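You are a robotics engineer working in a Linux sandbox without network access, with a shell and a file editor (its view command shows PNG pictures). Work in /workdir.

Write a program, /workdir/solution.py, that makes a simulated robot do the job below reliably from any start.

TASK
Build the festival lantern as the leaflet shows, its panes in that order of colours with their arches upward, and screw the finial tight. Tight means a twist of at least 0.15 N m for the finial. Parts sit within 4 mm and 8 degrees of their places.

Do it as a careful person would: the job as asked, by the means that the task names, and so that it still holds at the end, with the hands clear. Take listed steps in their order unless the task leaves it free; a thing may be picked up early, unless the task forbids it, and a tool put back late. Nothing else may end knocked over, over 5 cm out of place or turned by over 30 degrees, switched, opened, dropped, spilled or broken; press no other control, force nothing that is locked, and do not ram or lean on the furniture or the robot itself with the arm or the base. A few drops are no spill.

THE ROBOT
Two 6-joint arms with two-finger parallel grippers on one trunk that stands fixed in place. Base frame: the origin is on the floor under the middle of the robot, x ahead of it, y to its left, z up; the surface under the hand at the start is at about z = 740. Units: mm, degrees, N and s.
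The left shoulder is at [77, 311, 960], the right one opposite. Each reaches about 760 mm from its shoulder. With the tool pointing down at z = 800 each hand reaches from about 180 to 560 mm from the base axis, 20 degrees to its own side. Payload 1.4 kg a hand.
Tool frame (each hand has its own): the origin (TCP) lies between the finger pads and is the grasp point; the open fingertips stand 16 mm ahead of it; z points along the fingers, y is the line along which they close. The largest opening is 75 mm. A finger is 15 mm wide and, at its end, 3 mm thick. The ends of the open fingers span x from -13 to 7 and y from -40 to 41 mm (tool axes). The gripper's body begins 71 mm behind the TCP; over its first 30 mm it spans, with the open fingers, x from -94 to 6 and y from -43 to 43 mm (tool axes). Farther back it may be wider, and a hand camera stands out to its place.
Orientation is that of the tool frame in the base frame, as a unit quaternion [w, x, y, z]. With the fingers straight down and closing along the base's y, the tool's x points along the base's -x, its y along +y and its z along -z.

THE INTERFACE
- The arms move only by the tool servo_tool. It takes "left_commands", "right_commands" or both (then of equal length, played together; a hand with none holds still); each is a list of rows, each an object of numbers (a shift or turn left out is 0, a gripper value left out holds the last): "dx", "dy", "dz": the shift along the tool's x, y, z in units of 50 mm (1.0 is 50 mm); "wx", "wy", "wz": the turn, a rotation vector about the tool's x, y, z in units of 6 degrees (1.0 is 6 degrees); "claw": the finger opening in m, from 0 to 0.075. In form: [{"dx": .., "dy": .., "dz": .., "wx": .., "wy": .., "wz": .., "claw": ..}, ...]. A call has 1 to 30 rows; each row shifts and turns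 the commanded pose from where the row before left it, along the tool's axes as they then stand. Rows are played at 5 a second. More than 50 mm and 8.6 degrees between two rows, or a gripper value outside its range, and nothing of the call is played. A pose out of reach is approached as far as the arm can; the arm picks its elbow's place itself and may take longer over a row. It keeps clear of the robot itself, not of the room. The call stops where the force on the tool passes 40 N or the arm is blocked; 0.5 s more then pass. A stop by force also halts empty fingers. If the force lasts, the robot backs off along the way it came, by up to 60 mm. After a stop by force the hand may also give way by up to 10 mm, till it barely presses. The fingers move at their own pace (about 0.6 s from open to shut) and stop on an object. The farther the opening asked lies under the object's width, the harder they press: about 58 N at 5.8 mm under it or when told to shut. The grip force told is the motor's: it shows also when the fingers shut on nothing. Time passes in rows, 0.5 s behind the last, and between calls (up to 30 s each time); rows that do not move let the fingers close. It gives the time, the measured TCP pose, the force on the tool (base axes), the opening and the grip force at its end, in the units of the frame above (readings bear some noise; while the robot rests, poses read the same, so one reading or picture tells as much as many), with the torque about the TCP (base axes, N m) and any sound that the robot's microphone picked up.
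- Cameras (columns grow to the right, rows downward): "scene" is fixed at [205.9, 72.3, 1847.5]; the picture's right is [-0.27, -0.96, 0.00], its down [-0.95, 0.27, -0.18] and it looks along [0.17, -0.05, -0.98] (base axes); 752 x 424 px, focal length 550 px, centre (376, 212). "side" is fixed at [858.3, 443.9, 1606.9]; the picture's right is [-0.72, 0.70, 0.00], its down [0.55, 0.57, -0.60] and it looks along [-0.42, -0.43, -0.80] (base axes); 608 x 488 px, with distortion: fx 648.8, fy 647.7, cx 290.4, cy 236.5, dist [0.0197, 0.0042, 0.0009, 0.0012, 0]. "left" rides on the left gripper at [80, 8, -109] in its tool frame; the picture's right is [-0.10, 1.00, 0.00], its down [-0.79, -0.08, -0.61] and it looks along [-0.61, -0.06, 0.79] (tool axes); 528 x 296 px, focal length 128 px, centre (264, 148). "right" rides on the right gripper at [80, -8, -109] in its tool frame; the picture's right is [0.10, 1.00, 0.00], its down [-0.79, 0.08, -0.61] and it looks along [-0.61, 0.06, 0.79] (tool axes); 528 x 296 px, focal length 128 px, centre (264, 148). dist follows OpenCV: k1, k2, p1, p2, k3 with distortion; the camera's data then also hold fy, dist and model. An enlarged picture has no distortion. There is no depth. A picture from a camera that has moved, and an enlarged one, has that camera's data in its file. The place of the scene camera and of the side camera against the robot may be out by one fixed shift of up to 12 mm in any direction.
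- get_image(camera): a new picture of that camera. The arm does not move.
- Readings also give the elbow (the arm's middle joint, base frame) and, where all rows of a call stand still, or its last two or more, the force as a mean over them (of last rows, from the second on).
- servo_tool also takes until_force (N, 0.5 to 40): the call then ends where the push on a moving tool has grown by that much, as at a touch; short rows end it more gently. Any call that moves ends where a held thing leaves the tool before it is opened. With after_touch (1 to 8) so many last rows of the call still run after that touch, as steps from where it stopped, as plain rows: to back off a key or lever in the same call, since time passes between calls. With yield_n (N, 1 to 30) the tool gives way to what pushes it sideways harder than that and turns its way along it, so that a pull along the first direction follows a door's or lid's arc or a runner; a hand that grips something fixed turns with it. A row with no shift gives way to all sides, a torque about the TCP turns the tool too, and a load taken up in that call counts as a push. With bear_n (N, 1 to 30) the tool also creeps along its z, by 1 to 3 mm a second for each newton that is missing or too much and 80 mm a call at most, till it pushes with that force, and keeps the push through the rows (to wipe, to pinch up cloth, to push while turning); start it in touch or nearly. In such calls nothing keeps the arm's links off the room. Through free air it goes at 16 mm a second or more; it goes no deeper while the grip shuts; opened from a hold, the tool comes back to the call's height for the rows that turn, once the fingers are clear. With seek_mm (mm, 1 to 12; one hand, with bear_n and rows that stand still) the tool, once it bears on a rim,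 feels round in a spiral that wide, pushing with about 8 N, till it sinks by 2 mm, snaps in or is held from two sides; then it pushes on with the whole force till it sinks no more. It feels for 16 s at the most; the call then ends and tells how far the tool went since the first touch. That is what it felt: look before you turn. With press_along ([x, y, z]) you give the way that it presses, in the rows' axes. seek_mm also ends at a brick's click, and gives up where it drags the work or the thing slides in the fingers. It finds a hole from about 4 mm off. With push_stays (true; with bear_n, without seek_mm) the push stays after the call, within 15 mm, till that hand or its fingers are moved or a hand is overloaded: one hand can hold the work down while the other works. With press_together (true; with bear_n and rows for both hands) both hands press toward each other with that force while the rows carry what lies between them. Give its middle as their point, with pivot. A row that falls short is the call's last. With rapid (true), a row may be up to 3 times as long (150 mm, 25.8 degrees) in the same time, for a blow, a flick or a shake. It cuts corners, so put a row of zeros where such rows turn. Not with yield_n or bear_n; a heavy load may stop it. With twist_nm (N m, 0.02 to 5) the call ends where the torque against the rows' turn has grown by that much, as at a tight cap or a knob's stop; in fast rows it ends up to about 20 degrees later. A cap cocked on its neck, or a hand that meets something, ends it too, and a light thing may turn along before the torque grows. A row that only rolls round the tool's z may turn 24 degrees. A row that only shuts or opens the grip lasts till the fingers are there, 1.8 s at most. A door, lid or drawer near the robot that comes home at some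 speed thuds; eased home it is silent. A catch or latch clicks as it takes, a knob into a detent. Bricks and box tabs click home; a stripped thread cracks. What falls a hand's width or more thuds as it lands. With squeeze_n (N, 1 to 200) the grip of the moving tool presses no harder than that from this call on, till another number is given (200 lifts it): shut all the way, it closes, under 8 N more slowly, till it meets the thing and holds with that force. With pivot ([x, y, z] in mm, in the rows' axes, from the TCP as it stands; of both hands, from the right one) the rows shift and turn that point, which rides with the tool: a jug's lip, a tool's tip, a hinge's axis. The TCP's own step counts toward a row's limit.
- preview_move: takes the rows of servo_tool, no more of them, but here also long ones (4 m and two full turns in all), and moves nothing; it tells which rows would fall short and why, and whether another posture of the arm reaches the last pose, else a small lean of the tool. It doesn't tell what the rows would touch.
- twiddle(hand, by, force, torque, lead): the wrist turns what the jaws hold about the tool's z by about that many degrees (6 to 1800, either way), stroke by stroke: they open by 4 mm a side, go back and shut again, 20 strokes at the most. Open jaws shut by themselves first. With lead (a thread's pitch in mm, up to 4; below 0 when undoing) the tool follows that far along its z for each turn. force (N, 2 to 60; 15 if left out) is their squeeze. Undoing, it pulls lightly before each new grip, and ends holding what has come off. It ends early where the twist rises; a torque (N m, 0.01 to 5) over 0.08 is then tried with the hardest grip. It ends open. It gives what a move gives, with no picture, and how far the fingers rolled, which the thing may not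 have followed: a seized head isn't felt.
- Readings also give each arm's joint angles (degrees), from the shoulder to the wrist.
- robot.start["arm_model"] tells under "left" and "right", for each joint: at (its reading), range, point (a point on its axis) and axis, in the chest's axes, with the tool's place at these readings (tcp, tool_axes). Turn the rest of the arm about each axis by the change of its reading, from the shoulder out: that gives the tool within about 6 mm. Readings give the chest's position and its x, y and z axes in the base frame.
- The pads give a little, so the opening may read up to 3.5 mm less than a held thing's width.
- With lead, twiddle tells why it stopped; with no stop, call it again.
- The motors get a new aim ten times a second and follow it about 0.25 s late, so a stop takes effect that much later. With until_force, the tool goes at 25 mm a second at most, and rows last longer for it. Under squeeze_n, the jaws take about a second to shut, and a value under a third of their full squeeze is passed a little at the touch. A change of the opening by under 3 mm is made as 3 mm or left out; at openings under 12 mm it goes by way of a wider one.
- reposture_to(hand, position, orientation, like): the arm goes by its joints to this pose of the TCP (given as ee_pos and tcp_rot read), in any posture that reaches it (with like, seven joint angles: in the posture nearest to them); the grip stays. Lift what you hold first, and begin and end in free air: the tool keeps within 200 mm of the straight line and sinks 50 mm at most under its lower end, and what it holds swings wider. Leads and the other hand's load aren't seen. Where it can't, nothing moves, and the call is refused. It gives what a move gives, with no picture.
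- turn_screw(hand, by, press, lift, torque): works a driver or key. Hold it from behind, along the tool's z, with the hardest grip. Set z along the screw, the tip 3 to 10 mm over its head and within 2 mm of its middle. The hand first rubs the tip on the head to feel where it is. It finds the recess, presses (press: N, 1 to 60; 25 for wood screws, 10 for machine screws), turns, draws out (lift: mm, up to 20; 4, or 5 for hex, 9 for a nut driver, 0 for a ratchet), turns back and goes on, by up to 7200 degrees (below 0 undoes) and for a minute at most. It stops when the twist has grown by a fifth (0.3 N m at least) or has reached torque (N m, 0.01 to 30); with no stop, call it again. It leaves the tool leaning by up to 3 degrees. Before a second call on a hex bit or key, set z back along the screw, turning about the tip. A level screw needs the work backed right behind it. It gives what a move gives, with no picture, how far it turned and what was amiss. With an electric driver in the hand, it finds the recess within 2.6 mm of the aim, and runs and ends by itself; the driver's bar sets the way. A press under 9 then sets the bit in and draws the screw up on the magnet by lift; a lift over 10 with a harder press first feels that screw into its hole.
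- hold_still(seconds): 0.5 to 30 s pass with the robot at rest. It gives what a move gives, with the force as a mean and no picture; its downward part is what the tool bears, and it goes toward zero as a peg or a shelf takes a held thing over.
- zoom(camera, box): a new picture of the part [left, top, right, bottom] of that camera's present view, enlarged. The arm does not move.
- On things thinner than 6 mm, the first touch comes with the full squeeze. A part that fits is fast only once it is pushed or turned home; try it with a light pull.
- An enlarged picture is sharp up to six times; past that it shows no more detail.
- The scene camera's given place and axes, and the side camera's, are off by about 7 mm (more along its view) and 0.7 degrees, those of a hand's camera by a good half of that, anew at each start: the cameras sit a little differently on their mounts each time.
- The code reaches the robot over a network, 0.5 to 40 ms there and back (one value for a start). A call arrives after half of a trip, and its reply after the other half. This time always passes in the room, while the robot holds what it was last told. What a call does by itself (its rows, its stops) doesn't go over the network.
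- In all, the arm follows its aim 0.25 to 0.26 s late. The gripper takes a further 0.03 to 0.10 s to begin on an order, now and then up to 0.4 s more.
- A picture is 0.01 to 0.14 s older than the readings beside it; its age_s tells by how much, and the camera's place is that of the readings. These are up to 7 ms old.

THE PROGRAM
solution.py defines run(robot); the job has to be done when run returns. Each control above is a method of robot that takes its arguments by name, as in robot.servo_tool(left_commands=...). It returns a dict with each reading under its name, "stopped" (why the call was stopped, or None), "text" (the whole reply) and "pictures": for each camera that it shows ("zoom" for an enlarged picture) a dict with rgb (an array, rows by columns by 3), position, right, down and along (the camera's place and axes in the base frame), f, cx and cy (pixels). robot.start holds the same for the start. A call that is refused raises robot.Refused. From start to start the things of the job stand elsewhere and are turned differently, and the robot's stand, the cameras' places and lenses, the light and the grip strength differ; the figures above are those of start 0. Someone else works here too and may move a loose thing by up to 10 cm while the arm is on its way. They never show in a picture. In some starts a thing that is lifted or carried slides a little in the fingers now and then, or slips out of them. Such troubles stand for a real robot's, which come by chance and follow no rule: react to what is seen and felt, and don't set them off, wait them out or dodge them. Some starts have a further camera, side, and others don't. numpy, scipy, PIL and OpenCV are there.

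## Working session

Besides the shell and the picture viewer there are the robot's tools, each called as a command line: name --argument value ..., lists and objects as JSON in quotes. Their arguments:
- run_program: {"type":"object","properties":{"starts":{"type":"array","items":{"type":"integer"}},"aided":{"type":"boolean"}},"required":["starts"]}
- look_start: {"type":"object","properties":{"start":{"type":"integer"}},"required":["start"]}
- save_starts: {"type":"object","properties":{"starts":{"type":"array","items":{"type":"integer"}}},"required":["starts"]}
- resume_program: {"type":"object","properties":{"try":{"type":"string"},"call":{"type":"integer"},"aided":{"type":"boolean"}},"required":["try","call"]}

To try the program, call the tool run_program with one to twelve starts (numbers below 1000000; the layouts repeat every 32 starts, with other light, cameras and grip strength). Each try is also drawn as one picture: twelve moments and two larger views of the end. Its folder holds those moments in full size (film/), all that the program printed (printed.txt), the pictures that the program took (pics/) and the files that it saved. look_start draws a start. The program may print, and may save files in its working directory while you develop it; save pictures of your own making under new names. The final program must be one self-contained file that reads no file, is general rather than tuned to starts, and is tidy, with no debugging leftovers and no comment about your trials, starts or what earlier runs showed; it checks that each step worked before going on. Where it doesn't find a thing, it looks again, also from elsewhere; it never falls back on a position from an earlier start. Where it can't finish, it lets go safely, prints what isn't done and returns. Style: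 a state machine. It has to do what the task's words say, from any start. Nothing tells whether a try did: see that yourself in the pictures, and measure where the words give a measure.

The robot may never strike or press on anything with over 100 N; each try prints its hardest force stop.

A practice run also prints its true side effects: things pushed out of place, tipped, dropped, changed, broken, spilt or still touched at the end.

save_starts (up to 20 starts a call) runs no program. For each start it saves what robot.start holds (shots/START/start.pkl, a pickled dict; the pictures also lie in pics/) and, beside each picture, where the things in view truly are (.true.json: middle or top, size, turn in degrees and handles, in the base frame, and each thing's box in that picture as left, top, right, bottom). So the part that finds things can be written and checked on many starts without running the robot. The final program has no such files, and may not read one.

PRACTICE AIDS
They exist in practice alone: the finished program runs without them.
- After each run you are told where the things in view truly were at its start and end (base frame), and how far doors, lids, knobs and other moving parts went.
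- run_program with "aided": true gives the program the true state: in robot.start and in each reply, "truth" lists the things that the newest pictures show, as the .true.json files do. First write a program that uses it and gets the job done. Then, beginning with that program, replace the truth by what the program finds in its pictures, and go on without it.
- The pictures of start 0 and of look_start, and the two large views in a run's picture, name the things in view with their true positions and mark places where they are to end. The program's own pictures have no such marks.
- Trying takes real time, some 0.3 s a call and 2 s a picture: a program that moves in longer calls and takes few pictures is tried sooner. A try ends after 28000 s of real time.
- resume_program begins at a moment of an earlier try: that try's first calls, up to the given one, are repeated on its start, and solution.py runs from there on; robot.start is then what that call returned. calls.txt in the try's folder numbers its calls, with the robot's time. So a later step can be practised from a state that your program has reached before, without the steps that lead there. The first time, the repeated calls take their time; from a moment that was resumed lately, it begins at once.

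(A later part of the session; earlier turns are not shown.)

```bash
cd /workdir && cat src/h_arm.py src/i_room.py
```

```text
# ---------------------------------------------------------------------------- cameras and arms

class Setback(Exception):
    """A step has not worked out."""


class Eye:
    """One of the robot's cameras."""

    def __init__(self, robot, name):
        picture = robot.start['pictures'][name]
        axes = squared(np.c_[picture['right'], picture['down'], picture['along']])
        self.robot, self.name, self.body = robot, name, Body(name, T=pose(picture['position'], axes))
        self.balances = []
        self.wide = self.view(picture)

    def view(self, picture, wide=True):
        balance = mat_colour(picture['rgb']) if wide else None
        if balance is not None:
            self.balances.append(balance)
        return View(picture, self.body, np.median(self.balances, 0) if self.balances else USUAL_MAT)

    def look(self):
        self.wide = self.view(self.robot.get_image(camera=self.name)['pictures'][self.name])
        return self.wide

    def zoom(self, point, radius):
        """An enlarged view of what lies within a radius of a point."""
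        size = self.wide.size
        far = max(carry(inverse(self.body.world), point)[2], 30.0)
        half = size * np.clip(radius * self.wide.f / far / size[1], 1 / 12, 0.49)
        middle = np.clip(self.wide.project(point) + 0.5, half, size - half)
        reply = self.robot.zoom(camera=self.name, box=[float(each) for each in np.r_[middle - half, middle + half]])
        return self.view(reply['pictures']['zoom'], wide=False)


class Arm:
    """An arm: where its hand truly is, and how to send it somewhere.

    The readings miss some faults: offsets of the joints, their sag under weight, play in the wrist, and the
    true places of the arm's foot and of its fingers. Each look through the hand's camera tells more about them.
    """

    FAULTS = np.r_[0.4, 0.45, 0.1, 2.2, 1.5, 1.6, 0.05, 0.05, 0.35, 0.9, 0.35, 0.05,
                   16, 12, 16, 0.4, 1.0, 0.7, 0.5, 0.5, 0.5, 0.2, 0.2, 0.2]
    DRIFT = np.r_[0.05, 0.03, 0.03, 0.08, 0.08, 0.08, np.zeros(6), 0.25, 0.25, 0.25, np.zeros(9)]
    PLAY = 11   # the fault that is the first joint's play
    FRICTION = np.r_[0.03, 0.12, 0.06, 0.10, 0.10, 0.10]     # how far each motor trails its aim
    SOFTNESS = np.r_[0.17, 0.17, 0.12, 4.2, 4.2, 6.0]        # and how much farther for each N m
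    ROW = ('dx', 'dy', 'dz', 'wx', 'wy', 'wz')

    def __init__(self, robot, side):
        start = robot.start
        self.robot, self.side, self.outward = robot, side, 1 if side == 'left' else -1
        chest = pose(start['chest position'], squared(np.transpose(start['chest axes'])))
        self.linkage = Linkage(start['arm_model'][side], chest)
        self.tool, self.load, self.ready = Body('hand', T=self.reading_in(start)), None, False
        self.eye = Eye(robot, side)
        self.eye.body.attach(self.tool)
        self.eye.body.solids = CAMERA_SOLIDS
        self.board, self.faults, self.spread = np.eye(4), np.zeros(len(self.FAULTS)), np.diag(self.FAULTS ** 2)
        self.faults[self.PLAY] = 0.12
        self.sense, self.sag = np.zeros(6), np.zeros(6)     # which way each joint last went; how far it rests off its aim
        self.push, self.rub = 0.0, 4.0      # how hard the fingers are to press downward; the force that friction feigns
        self.note(start)
        self.aim = self.read

    def find_fingertips(self):
        """Finds where the hand's camera sits, from the fingertips in its picture. Tells whether they show well."""
        camera, tips = self.eye.body, Body('fingertips', self.tool.solids[2::3], parent=self.tool)
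        scene = [self.tool, Body('backdrop', [Hull(box((-900, -900, 100), (900, 900, 110)), 'backdrop')], parent=self.tool)]
        view, given = self.eye.zoom(carry(self.tool.T, [-10, 0, 0]), 42), camera.T
        match = Match([view], scene, {camera: [3.5, 3.5, 3.5, 0.35, 0.35, 0.35]}, [36, 24, 16, 10, 6, 4], [tips], 3.0)
        self.ready = match.support()[1] > 0.6
        if not self.ready:
            camera.T = given
        return self.ready

    # where the hand is

    def reading_in(self, reply):
        return pose(reply[self.side + '_ee_pos'], Rotation.from_quat(np.roll(reply[self.side + '_tcp_rot'], -1)).as_matrix())

    def note(self, reply):
        self.read, self.stopped = self.reading_in(reply), reply.get('stopped')
        if f'{self.side} hand out of reach' in reply.get('text', ''):
            self.stopped = self.stopped or 'out of reach'
        self.gap = reply[self.side + '_finger_gap']
        self.force, self.torque = np.array(reply[self.side + '_ft_force']), np.array(reply[self.side + '_torque'])
        self.tool.solids = hand_solids(round(self.gap))
        self.locate()

    def locate(self):
        root = pose(self.linkage.root)
        self.foot = inverse(self.board) @ root @ from_step(self.faults[12:18]) @ inverse(root)
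        self.fingers = from_step(self.faults[18:])
        self.joints = self.linkage.solve(self.read, clip=True)
        self.joints = self.joints + self.give(self.joints) @ self.faults[:12]
        self.tool.T = self.pose_at(self.joints)

    def levers(self, joints):
        """The levers on each joint of weights at the upper arm, the forearm, the wrist, the gripper and the pads."""
        T, points, axes = self.linkage.chain(joints)
        middles = np.r_[(points[1:3] + points[2:4]) / 2, points[4:5], carry(T, [[-44, 0, -100], PADS[:3, 3]])]
        levers = (np.cross(UP, middles - points[:, None]) * axes[:, None]).sum(-1)
        return levers * (np.arange(6)[:, None] <= [1, 2, 3, 5, 5])

    def give(self, joints):
        """How far the joints stand from their readings for one unit of each of their faults."""
        load = self.levers(joints) @ [1.0, 1.0, 0.6, 0.9, -self.push / 9.81] / 100
        return np.c_[np.eye(6), np.diag(load)[:, 1:5], np.diag(np.tanh(10 * load))[:, 3], -np.diag(self.sense)[:, 0]]

    def lead(self, joints, push):
        """How far the motors' aims must lie beyond these joint angles for the fingers to press downward so hard."""
        return self.SOFTNESS * self.levers(joints)[:, -1] * push / 1000

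    def twist_about(self, point):
        """The torque on the hand about the upright through a point."""
        return self.torque[2] + np.cross(self.tool.T[:3, 3] - point, self.force)[2] / 1000

    def pose_at(self, joints):
        return self.foot @ self.linkage.chain(joints)[0] @ self.fingers

    def joints_for(self, T):
        return self.linkage.solve(inverse(self.foot) @ T @ inverse(self.fingers))

    def margin(self, joints):
        return self.linkage.margin(joints - self.faults[:6])

    def bones(self, joints):
        """The tool's pose at these joint angles, and points along the middle of the forearm and the wrist."""
        T, points, _ = self.linkage.chain(joints)
        T = self.foot @ T @ self.fingers
        elbow, wrist, hinge = carry(self.foot, points[2:5])
        crossing = carry(T, self.linkage.crossing)
        return T, np.r_[np.linspace(elbow, wrist, 8)[3:], np.linspace(wrist, crossing, 3)[1:],
                        np.linspace(crossing, crossing + 75 * unit(hinge - crossing), 3)[1:]]

    def distance(self, way, other):
        """How near to the other arm this one comes along a way, from middle to middle."""
        def points(arm, joints):
            T, links = arm.bones(joints)
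            return np.r_[links, carry(T, [(0, 0, 0), (-70, 0, -80), (-20, 0, -80), (-45, 0, -160), (80, 0, -120)])]

        theirs = points(other, other.joints)
        return min(np.linalg.norm(points(self, joints)[:, None] - theirs, axis=2).min() for joints in way)

    def reading_for(self, joints):
        """What the joints read when they stand at these angles."""
        nearly = joints - self.give(joints) @ self.faults[:12]
        return joints - self.give(nearly) @ self.faults[:12]

    def effects(self):
        """How the hand's pose, in its own frame, depends on the faults."""
        T, points, axes = self.linkage.chain(self.joints)
        points, axes = np.r_[points, [self.linkage.root] * 3], np.r_[axes, np.eye(3)]
        turns = np.c_[np.radians(np.cross(axes, T[:3, 3] - points)) @ T[:3, :3], axes @ T[:3, :3]].T
        return np.c_[turns[:, :6] @ self.give(self.joints), np.r_[T[:3, :3].T, np.zeros((3, 3))], turns[:, 6:], np.eye(6)]

    def doubt(self, wobble=1.0):
        """The covariance of the hand's pose before a look."""
        self.spread = self.spread + np.diag((wobble * self.DRIFT) ** 2)
        return self.effects() @ self.spread @ self.effects().T

    def learn(self, seen, doubt):
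        """Takes in the pose of the hand that a look has shown, and its covariance."""
        effects = self.effects()
        before = effects @ self.spread @ effects.T
        gain = self.spread @ effects.T @ np.linalg.inv(before)
        for _ in range(2):
            self.locate()
            self.faults = self.faults + gain @ to_step(inverse(self.tool.T) @ seen)
        self.spread = self.spread - gain @ (before - doubt) @ gain.T
        self.locate()

    # moving it

    def play(self, readings, claw=None, **options):
        """Aims the tool at one pose after another, a row each if it is near. Tells whether all rows were played."""
        aims = [self.aim]
        for goal in readings:
            start, (far, angle) = aims[-1], apart(aims[-1], goal)
            count = math.ceil(max(far / 48, angle / 8.3, 0.1))
            aims += [between(start, goal, (k + 1) / count) for k in range(count)]
        steps = [to_step(inverse(a) @ b) / [50, 50, 50, 6, 6, 6] for a, b in zip(aims, aims[1:])]
        rows = [dict(zip(self.ROW, map(float, step))) for step in steps]
        if claw is not None:
            rows[max(len(rows) - 6, 0)]['claw'] = float(np.clip(claw, 0, 75)) / 1000
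        for first in range(0, len(rows), 30):
            self.note(self.robot.servo_tool(**{self.side + '_commands': rows[first:first + 30]}, **options))
            if self.stopped:
                self.aim, self.push = self.read, 0.0
                return False
            self.aim = aims[min(first + 30, len(rows))]
        return True

    def aims_for(self, way, push):
        """The aims that take the joints along a way, with a lead for their friction, their play and the push."""
        aims = []
        for before, joints, self.push in zip([self.joints] + way, way, np.linspace(self.push, push, len(way) + 1)[1:]):
            self.sense = np.clip(self.sense + (joints - before) / 0.08, -1, 1)
            lead = self.sense * self.FRICTION + self.sag + self.lead(joints, self.push)
            aims.append(self.linkage.chain(self.reading_for(joints) + lead)[0])
        return aims

    def follow(self, way, claw=None, free=True, push=0.0):
        """Moves by these joint angles, ending with this push; free tells that nothing is touched on the way."""
        start, aims = self.aim, self.aims_for(way, push)
        self.play(aims + aims[-1:] * (3 if push else 1), claw)
        trouble = self.stopped
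        if norm(self.force) > (12 + 2 * self.rub if free else push + 25) or 'force' in (trouble or ''):
            trouble = trouble or 'it has touched something'
            reached = int(np.argmin([apart(aim, self.read)[0] for aim in aims]))
            self.play(([start] + aims)[reached::-1][:5] + [([start] + aims)[max(reached - 4, 0)]])
        if trouble:
            raise Setback(f'the {self.side} arm was stopped: {trouble}')
        if free:
            trail = self.linkage.solve(self.aim, True) - self.linkage.solve(self.read, True)
            self.sag = np.clip(0.4 * self.sag + 0.6 * (trail - self.sense * self.FRICTION), -1, 1)
            self.rub += 0.2 * (norm(self.force) - self.rub)

    def line(self, start, end, pace):
        """Joint angles along the straight line between two poses."""
        far, angle = apart(start, end)
        count = math.ceil(max(far, 4.5 * angle, 0.01) / pace)
        way = self.joints_for(np.array([between(start, end, (k + 1) / count) for k in range(count)]))
        if self.margin(way).min() < min(0, self.margin(self.joints) - 2):
            raise Setback(f'the {self.side} arm cannot reach there')
        return list(way)

    def glide(self, T, pace=8.0, free=True, push=0.0):
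        self.follow(self.line(self.tool.T, T, pace), free=free, push=push)

    def grips(self, width):
        return max(0.8, width - 4.5) < self.gap < width + 1.2

    def open(self, gap):
        self.push = 0.0
        self.play([self.aim] * 3, gap)

    def shut(self, squeeze):
        self.play([self.aim] * 6, 0, squeeze_n=squeeze)


# ---------------------------------------------------------------------------- what is in the way

class Bulk:
    """The room that a hand takes up at one opening, with what it holds, in the tool's frame."""

    def __init__(self, hulls):
        self.skin = np.concatenate([hull.skin(7.0) for hull in hulls])
        self.low, self.high = self.skin.min(0), self.skin.max(0)
        self.hulls = hulls

    @staticmethod
    @functools.cache
    def of_hand(gap):
        camera = box((70, -25, -140), (108, 25, -102))
        stalk = Hull(np.r_[camera, box((-20, -20, -150), (-10, 20, -105))], 'finger')
        heel = Hull(box((-98, -27 - gap / 2, -70), (-66, 27 + gap / 2, -50)), 'finger')
        return Bulk(hand_solids(gap) + [stalk, heel])

    @staticmethod
    def of_load(part):
        low, high = part.skin.min(0), part.skin.max(0)
        if part.name in PANE_COLOURS:
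            corners = box(low, high)
        else:
            corners = [polar(1.035 * high[1], angle, z) for angle in range(0, 360, 30) for z in (low[2], high[2])]
        return Bulk([Hull(carry(part.T, corners), 'other')])

    def distance(self, points, limit):
        points = points[((points > self.low - limit) & (points < self.high + limit)).all(1)]
        return min([limit] + [distance_to(hull, points) for hull in self.hulls])


def distance_to(hull, points):
    return (hull.planes[:, :3] @ points.T + hull.planes[:, 3:]).max(0).min(initial=np.inf)


class Room:
    """The things round the robot, as far as they are known."""

    FAR = 25.0

    def __init__(self, board, leaflet):
        self.fixtures, self.parts = fixtures(), []
        self.mishaps = []   # poses of a hand in which something has gone wrong
        _, mat, self.base, stands = self.fixtures
        self.fittings, self.stands = (np.concatenate([solid.skin(3.0) for solid in solids])
                                      for solids in (self.base.solids[1:], stands.solids))
        table = box((-400, -1000, -60), (600, 1000, TABLE_Z))
        self.leaflet = Body('leaflet', [Hull(np.r_[LEAFLET, LEAFLET * [0, 1, 0] + [150, 0, 0]], 'other')], leaflet)
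        leaflet = carry(leaflet, (self.leaflet.solids[0].corners - [75, 0, 0]) * [1.12, 1.02, 1.1] + [75, 0, 0])
        chest = carry(inverse(board), box((-100, -450, 600), (163, 450, 853)))
        self.floors = [Hull(table, 'table'), mat.solids[0]]
        shoulders = [carry(inverse(board), [polar(67, angle, z) + [60, y, 0] for angle in range(0, 360, 30) for z in (600, 1000)])
                     for y in (-300, 300)]
        self.walls = [Hull(corners, 'other') for corners in [leaflet, chest] + shoulders]

    def scene(self, *without):
        return self.fixtures + [self.leaflet] + [part for part in self.parts if part not in without]

    def obstacles(self, *without):
        parts = [part for part in self.parts if part not in without and (part.parent is None or part.rides_on(self.base))]
        return np.concatenate([self.stands, carry(self.base.T, self.fittings)] + [carry(part.world, part.berth) for part in parts])

    def clearance(self, arm, joints, bulks, obstacles):
        """How far a hand, its load and its wrist are from the ground, and from all other things."""
        T, links = arm.bones(joints)
        skin = carry(T, np.concatenate([bulk.skin for bulk in bulks]))
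        obstacles = obstacles[np.abs(obstacles - T[:3, 3]).max(1) < 330]
        local = carry(inverse(T), obstacles)
        high = obstacles[obstacles[:, 2] > links[:, 2].min() - 70][::3]
        around = [bulk.distance(local, self.FAR) for bulk in bulks]
        around += [min(distance_to(wall, skin) - 4, distance_to(wall, links) - 42) for wall in self.walls]
        around.append(np.linalg.norm(high[:, None] - links, axis=2).min(initial=np.inf) - 42)
        below = [distance_to(floor, skin) for floor in self.floors]
        below.append(distance_to(self.base.solids[0], carry(inverse(self.base.T), skin)))
        return min(self.FAR, *below), min(around)
```

```bash
cd /workdir && cat src/j_plan.py
```

```text
# ---------------------------------------------------------------------------- planning

DOWN = np.diag([-1.0, 1.0, -1.0])   # fingers down, the camera toward the robot


@dataclasses.dataclass(frozen=True, eq=False)
class Grip:
    """A way to hold a part."""
    T: np.ndarray           # the tool's pose in the part's frame
    width: float
    cost: float
    squeeze: float = 30.0
    spare: float = 16.0     # how much wider than the part the fingers open to take it
    scrape: bool = False    # whether the fingertips have to touch the ground


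def pinch(point, tilt, pad, spin=0):
    """The tool's pose that puts a place (x, z) of the pads on a point. A positive tilt lowers the camera's side."""
    rotation = turn([0, 0, spin]) @ DOWN @ turn([0, -tilt, 0])
    return pose(point - rotation @ [pad[0], 0, pad[1]], rotation)


@functools.cache
def grips_for(name):
    def fan(point, reach, width, tilts=range(-140, 141, 10), spin=0, cost=0.0, **more):
        point = point * UP if np.isscalar(point) else np.array(point)
        return [Grip(pinch(point, tilt, (0.8, reach), spin), width, cost + min(abs(tilt) / 45, 2) ** 2, **more)
                for tilt in tilts]

    if name in PANE_COLOURS:
        faces = [grip for aside, tilts in ((0, range(-30, 31, 10)), (8, range(25, 46, 5)), (14, range(40, 56, 5)))
                 for grip in fan((0, aside, 79), 12, 4, tilts, 90, aside / 8, spare=14.0)]
        flat = [Grip(pinch((1.3 * side, 0, height), side * tilt, (6.7 if side * (tilt - 90) > 0 else -5.0, 16)), 47,
                     8 + abs(tilt - 90) / 20 + abs(height - 70) / 15, squeeze=25.0, spare=12.0, scrape=True)
                for side in (1, -1) for tilt in (45, 56, 62, 70, 80, 90, 105, 120, 135) for height in (70, 45, 20)]
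        sides = [grip for height, tilts in ((76, range(-135, 136, 15)), (45, (-120, -90, -60, 60, 90, 120)), (15, (-120, -90, 90, 120)))
                 for grip in fan(height, 10, 47, tilts, cost=(76 - height) / 15, squeeze=25.0, spare=12.0)]
        return faces + sides + flat
    return {
        'holder': fan(11, 12, 46, spare=18.0),
        'candle': fan(22, 10, 38, spare=18.0),
        'pillar': fan(74, 6, 14.4) + [grip for height, width, cost in ((76, 14.4, 3), (56, 14.4, 4), (34, 14.4, 6), (20, 14.4, 10),
                                                                       (97, 7.8, 16), (5, 9, 18))
                                      for grip in fan(height, 13.5, width, range(-140, 141, 14), cost=cost)],
        'ring': [grip for spin in (90, 270) for grip in fan((58.4, 0, 7.5), 13.5, 25.2, range(-45, 46, 5), spin, squeeze=45.0)],
        'dome': fan(63, 12, 17.6, range(-60, 61, 5), squeeze=45.0),
        'bead': fan(8.5, 12.5, 25.2, range(-140, 141, 5)),
        'finial': fan(9, 12.5, 25.5, range(-140, 141, 5), squeeze=40.0),
    }[name]


@functools.cache
def likenesses(name):
    """The turns about its own axis that leave a part looking the same."""
    return np.array([spun(angle) for angle in range(0, 360, 180 if name in PANE_COLOURS else 60 if name == 'ring' else 10)])


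class Spot(Body):
    """Where a part rests or is to rest.

    mouth is how far it goes into what takes it, and play how far it can lie off the middle there.
    Each way lists shifts by which it can come and go. swivels tells that closing fingers can turn it to suit them.
    """

    def __init__(self, T, mouth=0.0, play=0.3, parent=None, ways=None, swivels=False):
        super().__init__('spot', (), T, parent)
        self.mouth, self.play, self.slot, self.swivels = mouth, play, ways is not None, swivels
        self.ways = ways or [[(mouth + 3) * UP, (mouth + 20) * UP]]

    def manners(self, grip, held):
        """The manners to take or leave a part here in a grip: (its offset while held, the fingers' opening, a cost)."""
        opening = grip.width + grip.spare
        if self.slot and self.parent:   # a hand that leans inward reaches a farther slot
            leans = (0, 6, 10, 14, 18) if grip.width < 10 else ()
            return [(pose(rotation=turn([0, -lean, 0])), opening, lean / 2 + 5 * (lean > 0)) for lean in leans]
        manners = [(np.eye(4), opening, 0)]
        if not self.mouth:
            manners += [(pose(height * self.world[2, :3]), grip.width + 8, 8 + 2 * height) for height in (0, 2, 5)[:1 + 2 * held]]
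        pad = pose(carry(grip.T, PADS[:3, 3]), self.world[:3, :3].T)
        for skew in (-46, -23, 23, 46) if self.swivels else ():
            span = (grip.width + 22 * abs(math.sin(math.radians(skew)))) / math.cos(math.radians(skew))
            manners.append((pad @ spun(skew) @ inverse(pad), span + 10, 6 + abs(skew) / 4))
        return manners

    def nearest(self, part):
        """The pose in which a part sits here that is nearest to the one it has."""
        return min(self.world @ likenesses(part.name), key=lambda T: apart(T, part.world)[1])

    def holds(self, part):
        """Whether a part sits here."""
        return (self.mouth > 0 and norm(part.world[:3, 3] - self.world[:3, 3]) < 3.5 + self.play
                and angle_between(part.world[:3, 2], self.world[:3, 2]) < 4)


@dataclasses.dataclass(frozen=True, eq=False)
class Stance:
    """How a hand holds a part at a spot."""
    arm: Arm
    grip: Grip
    spot: Spot
    offset: np.ndarray      # the part's pose in the spot's frame
    opening: float          # how wide the fingers open there
    way: list               # the shifts by which it comes and goes
    home: np.ndarray        # the last shift of the hand, which stands a leaning pane upright
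    back: np.ndarray        # the shift by which the open hand comes and goes
    cost: float

    @property
    def seat(self):
        return self.spot.world @ self.offset

    @property
    def tool(self):
        return self.seat @ self.grip.T


def free_stands(room, part):
    """The stands that would take a part."""
    stands = PILLAR_STANDS if part.name == 'pillar' else PANE_STANDS if part.name in PANE_COLOURS else []
    others = np.concatenate([carry(other.world, other.skin) for other in room.parts if other is not part])
    return [Spot(T, 12) for T in stands if np.linalg.norm(others - T[:3, 3] - 12 * UP, axis=1).min() > 6 + part.half_width]


class Planner:
    """Finds hands, grips and stances for one part, among the other things as they stand."""

    def __init__(self, room, arms, part, lenient=False):
        """A lenient planner uses up the reserve that a strict one leaves for how things truly turn out."""
        self.room, self.arms, self.part = room, arms, part
        self.least_margin, self.least_room = (1.5, -0.7) if lenient else (3.5, 0.5)
        self.obstacles = room.obstacles(part)

    def reachable(self, arm, grip, spot):
        """The stances that the ground and the joints allow, with the cost of their postures; the cheapest first."""
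        found = []
        for (offset, opening, extra), way in itertools.product(spot.manners(grip, arm.load is self.part), spot.ways):
            offsets = offset @ likenesses(self.part.name)
            corners = carry_each(spot.world @ offsets @ grip.T, hand_corners(opening))
            offsets = offsets[(corners[..., 2] - ground(corners)).min(1) > self.least_room - 0.2]
            if not len(offsets):
                continue
            tools = spot.world @ offsets @ grip.T
            home = carry(grip.T, PADS[:3, 3])[2] * (spot.world - spot.world @ offset)[:3, 2] * spot.slot
            shifts = [home, home] + way + [8 * UP] * bool(home.any())
            poses, backs = np.repeat(tools[None], len(shifts), 0), 32 * unit(UP - tools[:, :3, 2])
            poses[..., :3, 3] += np.array(shifts)[:, None]
            poses[1, :, :3, 3] += backs
            joints = arm.joints_for(poses)
            margin = arm.margin(joints).min(0)
            cost = extra + 30 / np.maximum(margin, 1) + ((joints[0, :, 4] - 90) / 45) ** 2 + (joints[0, :, 5] / 90) ** 2
            for T in self.room.mishaps:
                cost += 7 * ((np.abs(tools[:, :3, 3] - T[:3, 3]).max(1) < 45) & ((tools[:, :3, :3] * T[:3, :3]).sum((1, 2)) > 2.93))
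            found += [(Stance(arm, grip, spot, offsets[i], opening, way, home, backs[i], cost[i]), joints[:, i])
                      for i in np.flatnonzero(margin > self.least_margin)]
        return sorted(found, key=lambda each: each[0].cost)

    def crowding(self, stance, joints):
        """The cost of how near to other things a stance brings the hand."""
        shut, wide = round(stance.grip.width), round(stance.opening)
        checks = [(joints[0], wide), (joints[0], shut), (joints[1], wide)] + [(posture, shut) for posture in joints[2:]]
        least = Room.FAR
        for posture, gap in checks:
            below, around = self.room.clearance(stance.arm, posture, [Bulk.of_hand(gap)], self.obstacles)
            least = min(least, around)
            if min(below + 0.2, least) < self.least_room:
                return np.inf
        return 60 / (least + 1.5) - 60 / (Room.FAR + 1.5)

    def stance(self, arm, grip, spot, limit=np.inf):
        """The cheapest stance of a hand with a grip at a spot; None if there is none under the limit."""
        best = None
        for stance, joints in self.reachable(arm, grip, spot)[:14]:
            if stance.cost >= limit:
                break
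            cost = stance.cost + self.crowding(stance, joints)
            if cost < limit:
                best, limit = dataclasses.replace(stance, cost=cost), cost
        return best

    def holds(self, spot):
        """The best stance at a spot for each hand and grip that has one."""
        stances = [self.stance(arm, grip, spot) for arm in self.arms for grip in grips_for(self.part.name)]
        return sorted(filter(None, stances), key=lambda stance: stance.cost + stance.grip.cost)

    def takes(self, spot):
        """The holds in which the part can be taken from a spot."""
        return [hold for hold in self.holds(spot) if not (hold.grip.scrape and spot.mouth)]

    def link(self, holds, spot, limit=np.inf):
        """The cheapest way to have the part at a spot in one of these holds, as (cost, hold, stance at the spot)."""
        best = (limit, None, None)
        for hold in holds:
            cost = hold.cost + hold.grip.cost
            other = self.stance(hold.arm, hold.grip, spot, best[0] - cost)
            if other:
                best = (cost + other.cost, hold, other)
        return best

    def unhandiness(self, places):
        """How far places on the table are from where both hands work best."""
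        return np.abs(places[..., 1]) / 6 + np.abs(places[..., :2] @ self.arms[0].board[0, :2] + self.arms[0].board[0, 3] - 390)

    def rests(self, as_it_lies=False):
        """Free spots where the part can be set down, the handiest first: level, or else tilted as it lies now."""
        part, stands = self.part, free_stands(self.room, self.part)
        obstacles, places = KDTree(self.obstacles[:, :2]), np.mgrid[-170:110:20, -560:400:20].reshape(2, -1).T
        around = places[:, None] + part.radius * np.array([(-1, -1), (-1, 1), (1, -1), (1, 1)])
        free, chosen = obstacles.query(places)[0] - part.radius, []
        even = (np.ptp(ground(around), axis=1) == 0) & (free > 12 - 0.5 * part.radius)
        for place in places[even][np.argsort((self.unhandiness(places) - 2 * np.minimum(free, 60))[even])]:
            if len(chosen) < 6 and all(norm(place - other) > 60 for other in chosen):
                chosen.append(place)
        rotations = [] if stands else [UPRIGHT]
        if part.world[2, 2] < 0.5 and part.name not in ('ring', 'dome'):
            on_edge = part.name in PANE_COLOURS and abs(part.world[2, 0]) < 0.85
            sides = [LYING, LYING @ turn([0, 0, 90])] if on_edge else [LYING]
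            rotations += [turn([0, 0, angle]) @ side for side in sides for angle in range(0, 360, 30)]
        if as_it_lies:
            stands, rotations = [], [turn([0, 0, angle]) @ part.world[:3, :3] for angle in range(0, 360, 30)]
        poses = [part.resting(place, rotation) for place in chosen for rotation in rotations]
        return stands + [Spot(T) for T in poses if obstacles.query(carry(T, part.skin[::3])[:, :2])[0].min() > 12]

    def transfer(self, takes, goal, direct=True):
        """The next move that brings the part to its goal, at once or by way of a rest: (cost, take, put)."""
        best = self.link(takes, goal) if direct else (np.inf, None, None)
        source = self.part.world
        puts = self.holds(goal) if takes and best[0] > DETOUR else []
        for rest in self.rests() if puts else []:
            if apart(rest.T, source)[0] > 25 or angle_between(rest.T[:3, 2], source[:3, 2]) > 15:
                more, onward, _ = self.link(puts, rest, best[0] - DETOUR / 2 - takes[0].cost)
                cost, take, put = self.link(takes, rest, best[0] - DETOUR / 2 - more) if onward else (0, None, None)
                if take and cost + more + DETOUR / 2 < best[0]:
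                    best = (cost + more + DETOUR / 2, take, put)
        return best

    def next_move(self, takes, goal, direct=True):
        """As transfer; where that finds no way, a move toward a stand, or at least to a handier rest."""
        best = self.transfer(takes, goal, direct)
        if takes and not best[1] and self.part.world[2, 2] < 0.9:
            for stand in free_stands(self.room, self.part)[:3]:
                cost, take, put = self.transfer(takes, stand)
                best = min(best, (cost + 2 * DETOUR, take, put), key=lambda move: move[0])
        for as_it_lies in (False, True):
            for rest in self.rests(as_it_lies) if takes and not best[1] else []:
                cost, take, put = self.link(takes, rest, best[0] - 4 * DETOUR)
                if take and apart(rest.T, self.part.world)[0] > 40:
                    best = (cost + 4 * DETOUR, take, put)
        return best

    def nudges(self):
        """Pushes that shut fingers can give the resting part: (arm, the tool's pose at the start, its shift, the outcome)."""
        part, obstacles, bulks = self.part, KDTree(self.obstacles), [Bulk.of_hand(0)]
        skin = carry(part.world, part.skin)
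        leeway = min(3.0, obstacles.query(skin[::3])[0].min()) - 1
        for arm in self.arms * 1200:
            along = polar(1, heading(part.world[:3, 2]) + 90 * RANDOM.integers(4) + RANDOM.uniform(-25, 25))
            aside = (skin - part.centre) @ np.cross(UP, along)
            band = skin[np.abs(aside - 0.75 * RANDOM.choice(aside)) < 4]
            contact, length = band[(band @ along).argmin()], RANDOM.uniform(20, 75)
            tips = contact + np.outer(np.linspace(-14, length - 6, 5), along)
            tips[:, 2] = ground(tips).max() + 0.5
            azimuth = heading(contact - carry(arm.foot, arm.linkage.root)) + RANDOM.uniform(-60, 60)
            rotation = turn([0, 0, azimuth]) @ DOWN @ turn([0, -RANDOM.uniform(0, 60), 0]) @ turn([0, 0, RANDOM.normal(0, 45)])
            lowest = (hand_corners(0)[:4] @ rotation[2]).min()
            tools = poses_of(tips - (rotation @ [0.8, 0, 16]) * [1, 1, 0] - lowest * UP, rotation)
            joints = arm.joints_for(np.r_[[shifted(tools[0], 32 * unit(UP - rotation[:, 2]))], tools])
            if arm.margin(joints).min() < 4 or contact[2] < tips[0, 2] - 1:
                continue
            poses = pushed(part, contact, length * along)
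            if heights(part, poses).min() < -1.5 or obstacles.query(carry_each(poses, part.skin[::3]))[0].min() < leeway:
                continue
            around = [np.r_[self.obstacles, skin]] * 2 + [self.obstacles] * 4
            rooms = (self.room.clearance(arm, posture, bulks, points) for posture, points in zip(joints, around))
            if all(below > 0 and beside > 2 for below, beside in rooms):
                yield arm, tools[0], tips[-1] - tips[0], part.resting(carry(poses[-1], part.middle), poses[-1, :3, :3])

    def best_nudge(self):
        """The push after which the part is easiest to take, or None."""
        def merit(nudge):
            spot, place = Spot(nudge[-1]), carry(nudge[-1], self.part.middle)
            off_mat = np.maximum(np.r_[MAT_LOW - place[:2], place[:2] - MAT_HIGH] + 30, 0).max()
            free = np.linalg.norm(self.obstacles[:, :2] - place[:2], axis=1).min()
            return 40 * math.sqrt(len(self.holds(spot))) + min(free, 80) - self.unhandiness(place) / 3 - 2 * off_mat

        return max(itertools.islice(self.nudges(), 30), key=merit, default=None)


def pushed(part, contact, shift):
    """The poses through which a resting part slides when a point of it is pushed by a level shift."""
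    poses, spread_of_weight = [part.world], 0.55 * part.radius
    for k in range(8):
        centre = carry(poses[-1], part.middle)
        lever = np.cross(UP, contact + shift * k / 8 - centre) / spread_of_weight
        step = np.linalg.solve(np.eye(3) + np.outer(lever, lever), shift / 8)
        poses.append(spun(math.degrees(lever @ step / spread_of_weight), centre + step) @ pose(-centre) @ poses[-1])
    return np.array(poses[1:])


DETOUR = 32.0       # from this cost on, a rest on the way is considered
ELBOW_ROOM = 140.0  # how far the two arms keep apart, from middle to middle
STROKE_OPENING = 42 # how wide the fingers are when they swing back round the finial


def hand_corners(opening):
    """The corners of a hand that meet the ground first, in the tool's frame."""
    corners = (6.7, opening / 2 + 2.7, 16), (-5, opening / 2 + 2.7, 16), (-98, opening / 2 + 27, -50), (108, 25, -102), (108, 25, -140)
    return np.array([(x, side * y, z) for x, y, z in corners for side in (1, -1)])


def raised(arm, joints, height):
    """The joint angles that put the hand so much higher, leaning outward no more than its reach asks; or None."""
    T = shifted(arm.pose_at(joints), height * UP)
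    axis = unit(np.cross(T[:3, 3] - carry(arm.foot, arm.linkage.root), UP))
    options = arm.joints_for(np.array([pose(T[:3, 3], turn(axis * lean) @ T[:3, :3]) for lean in range(0, 70, 2)]))
    enough = np.flatnonzero(arm.margin(options) >= min(5.0, arm.margin(joints)))
    return options[enough[0]] if len(enough) else None


def divided(arm, a, b, pace):
    """Joint angles from a to b, so close that the hand moves no more than pace from one to the next."""
    poses = [arm.pose_at(joints) for joints in np.linspace(a, b, 7)]
    fastest = max(max(far, 4.2 * angle) for far, angle in map(apart, poses, poses[1:]))
    return list(np.linspace(a, b, math.ceil(6 * fastest / pace + 1e-6) + 1)[1:])


def route(room, arm, goal, gap):
    """A free way for an arm to these joint angles: up, across and down, as a list of joint angles for each row."""
    bulks = [Bulk.of_hand(round(gap))] + ([Bulk.of_load(arm.load)] if arm.load else [])
    obstacles = room.obstacles()

    def clearance(joints):
        return min(room.clearance(arm, joints, bulks, obstacles))

    def ladder(foot):
        rungs = [(foot, clearance(foot))]
        for height in range(20, 260, 20):
            rung = raised(arm, foot, height)
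            if rung is None or np.abs(rung - rungs[-1][0]).max() > 30 or clearance(rung) < min(rungs[0][1] - 1.5, 1.0):
                break
            rungs.append((rung, clearance(rung)))
        return rungs

    up, down = ladder(arm.joints), ladder(goal)
    for need in (15, 8, 3):
        for i, j in sorted(itertools.product(range(len(up)), range(len(down))), key=sum):
            if min(up[i][1], down[j][1]) < need:
                continue
            across = divided(arm, up[i][0], down[j][0], 10.0)
            if all(clearance(across[k]) >= need for k in np.argsort(np.arange(len(across)) * 0.618 % 1)):
                legs = [(a[0], b[0], min(a[1], b[1])) for rungs in (up[:i + 1], down[j::-1]) for a, b in zip(rungs, rungs[1:])]
                way = [divided(arm, a, b, np.clip(1.5 * room_left, 7, 22)) for a, b, room_left in legs]
                way.insert(i, [up[i][0]] + divided(arm, up[i][0], down[j][0], 1.5 * need + 5) + [down[j][0]])
                return sum(way, [])
    raise Setback(f'no free way for the {arm.side} arm')


def lookout(room, arm, worker):
    """Joint angles from which an arm's camera sees the lantern, clear of the arm that works there; or None."""
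    home = heading(carry(arm.foot, arm.linkage.root))
    bulks, obstacles = [Bulk.of_hand(75)], room.obstacles()
    for far, aside, tilt in itertools.product((320, 370, 430), (15, 0, 30, 45, 60), (25, 15, 35)):
        azimuth = home - aside * arm.outward
        rotation = turn([0, 0, azimuth + 180]) @ DOWN @ turn([0, -tilt, 0])
        joints = arm.joints_for(pose(polar(far, azimuth, 260) - rotation @ arm.eye.body.T[:3, 3], rotation))
        if (arm.margin(joints) > 5 and arm.distance([joints], worker) > ELBOW_ROOM + 30
                and min(room.clearance(arm, joints, bulks, obstacles)) > 20):
            return joints
    return None


def viewpoints(room, arm, part):
    """Joint angles for up to two looks at a resting part, from sides that differ."""
    target, scene = part.centre, room.scene(part)
    marks = target + np.array([polar(0.6 * part.radius, angle) for angle in range(0, 360, 45)] + [np.zeros(3)])
    home = heading(carry(arm.foot, arm.linkage.root) - target)
    options = []
    for aside, (rise, tilt), far in itertools.product(range(-75, 76, 25), ((70, 5), (55, 15), (55, 30), (42, 30), (42, 45)),
                                                      (0, 60, 140)):
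        direction = polar(math.cos(math.radians(rise)), home + aside, math.sin(math.radians(rise)))
        eye = target + (160 + part.radius + far) * direction
        rotation = turn([0, 0, home + aside + 180]) @ DOWN @ turn([0, -tilt, 0])
        joints = arm.joints_for(pose(eye - rotation @ arm.eye.body.T[:3, 3], rotation))
        if arm.margin(joints) > 6:
            clear = cast(scene, eye, unit(marks - eye))[0] > np.linalg.norm(marks - eye, axis=1) - 22
            options.append((clear.mean() - far / 400 - abs(abs(aside) - 35) / 300 - abs(rise - 50) / 300 + 0.15 * RANDOM.random(), direction, joints))
    bulks, obstacles, chosen = [Bulk.of_hand(75)], room.obstacles(), []
    for _, direction, joints in sorted(options, key=lambda option: -option[0]):
        if (len(chosen) < 2 and all(angle_between(direction, other) > 28 for other, _ in chosen)
                and min(room.clearance(arm, joints, bulks, obstacles)) > 20):
            chosen.append((direction, joints))
    return [joints for _, joints in chosen]


def swing_range(room, arm, centre, hold, push):
    """How far a hand can swing to either side about the upright through a point, where it has this hold and push."""
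    bulks, obstacles, ends = [Bulk.of_hand(STROKE_OPENING)], room.obstacles(), []
    for sense in (-1, 1):
        ends.append(0)
        for angle in range(0, 67, 6):
            joints = arm.joints_for(spun(sense * angle, centre) @ hold)
            if (arm.margin(joints) < 6 or arm.margin(joints + arm.lead(joints, push)) < 4
                    or min(room.clearance(arm, joints, bulks, obstacles)) < 2):
                break
            ends[-1] = sense * angle
    return ends


def best_strokes(room, arms, centre, push):
    """The hand and the hold that can turn the finial farthest in one stroke, and the two ends of that stroke."""
    options = []
    for arm, tilt in itertools.product(arms, (50, 45, 55, 40, 60, 65)):
        outward = heading(centre - carry(arm.foot, arm.linkage.root))
        hold = spun(outward) @ pinch(10 * UP, tilt, (0.8, 12.5))
        low, high = swing_range(room, arm, centre, hold, push)
        options.append((min(high - low, 120) - abs(tilt - 50) - 3 * arms.index(arm), arm, hold, low, high))
    return max(options, key=lambda option: option[0])[1:]
```

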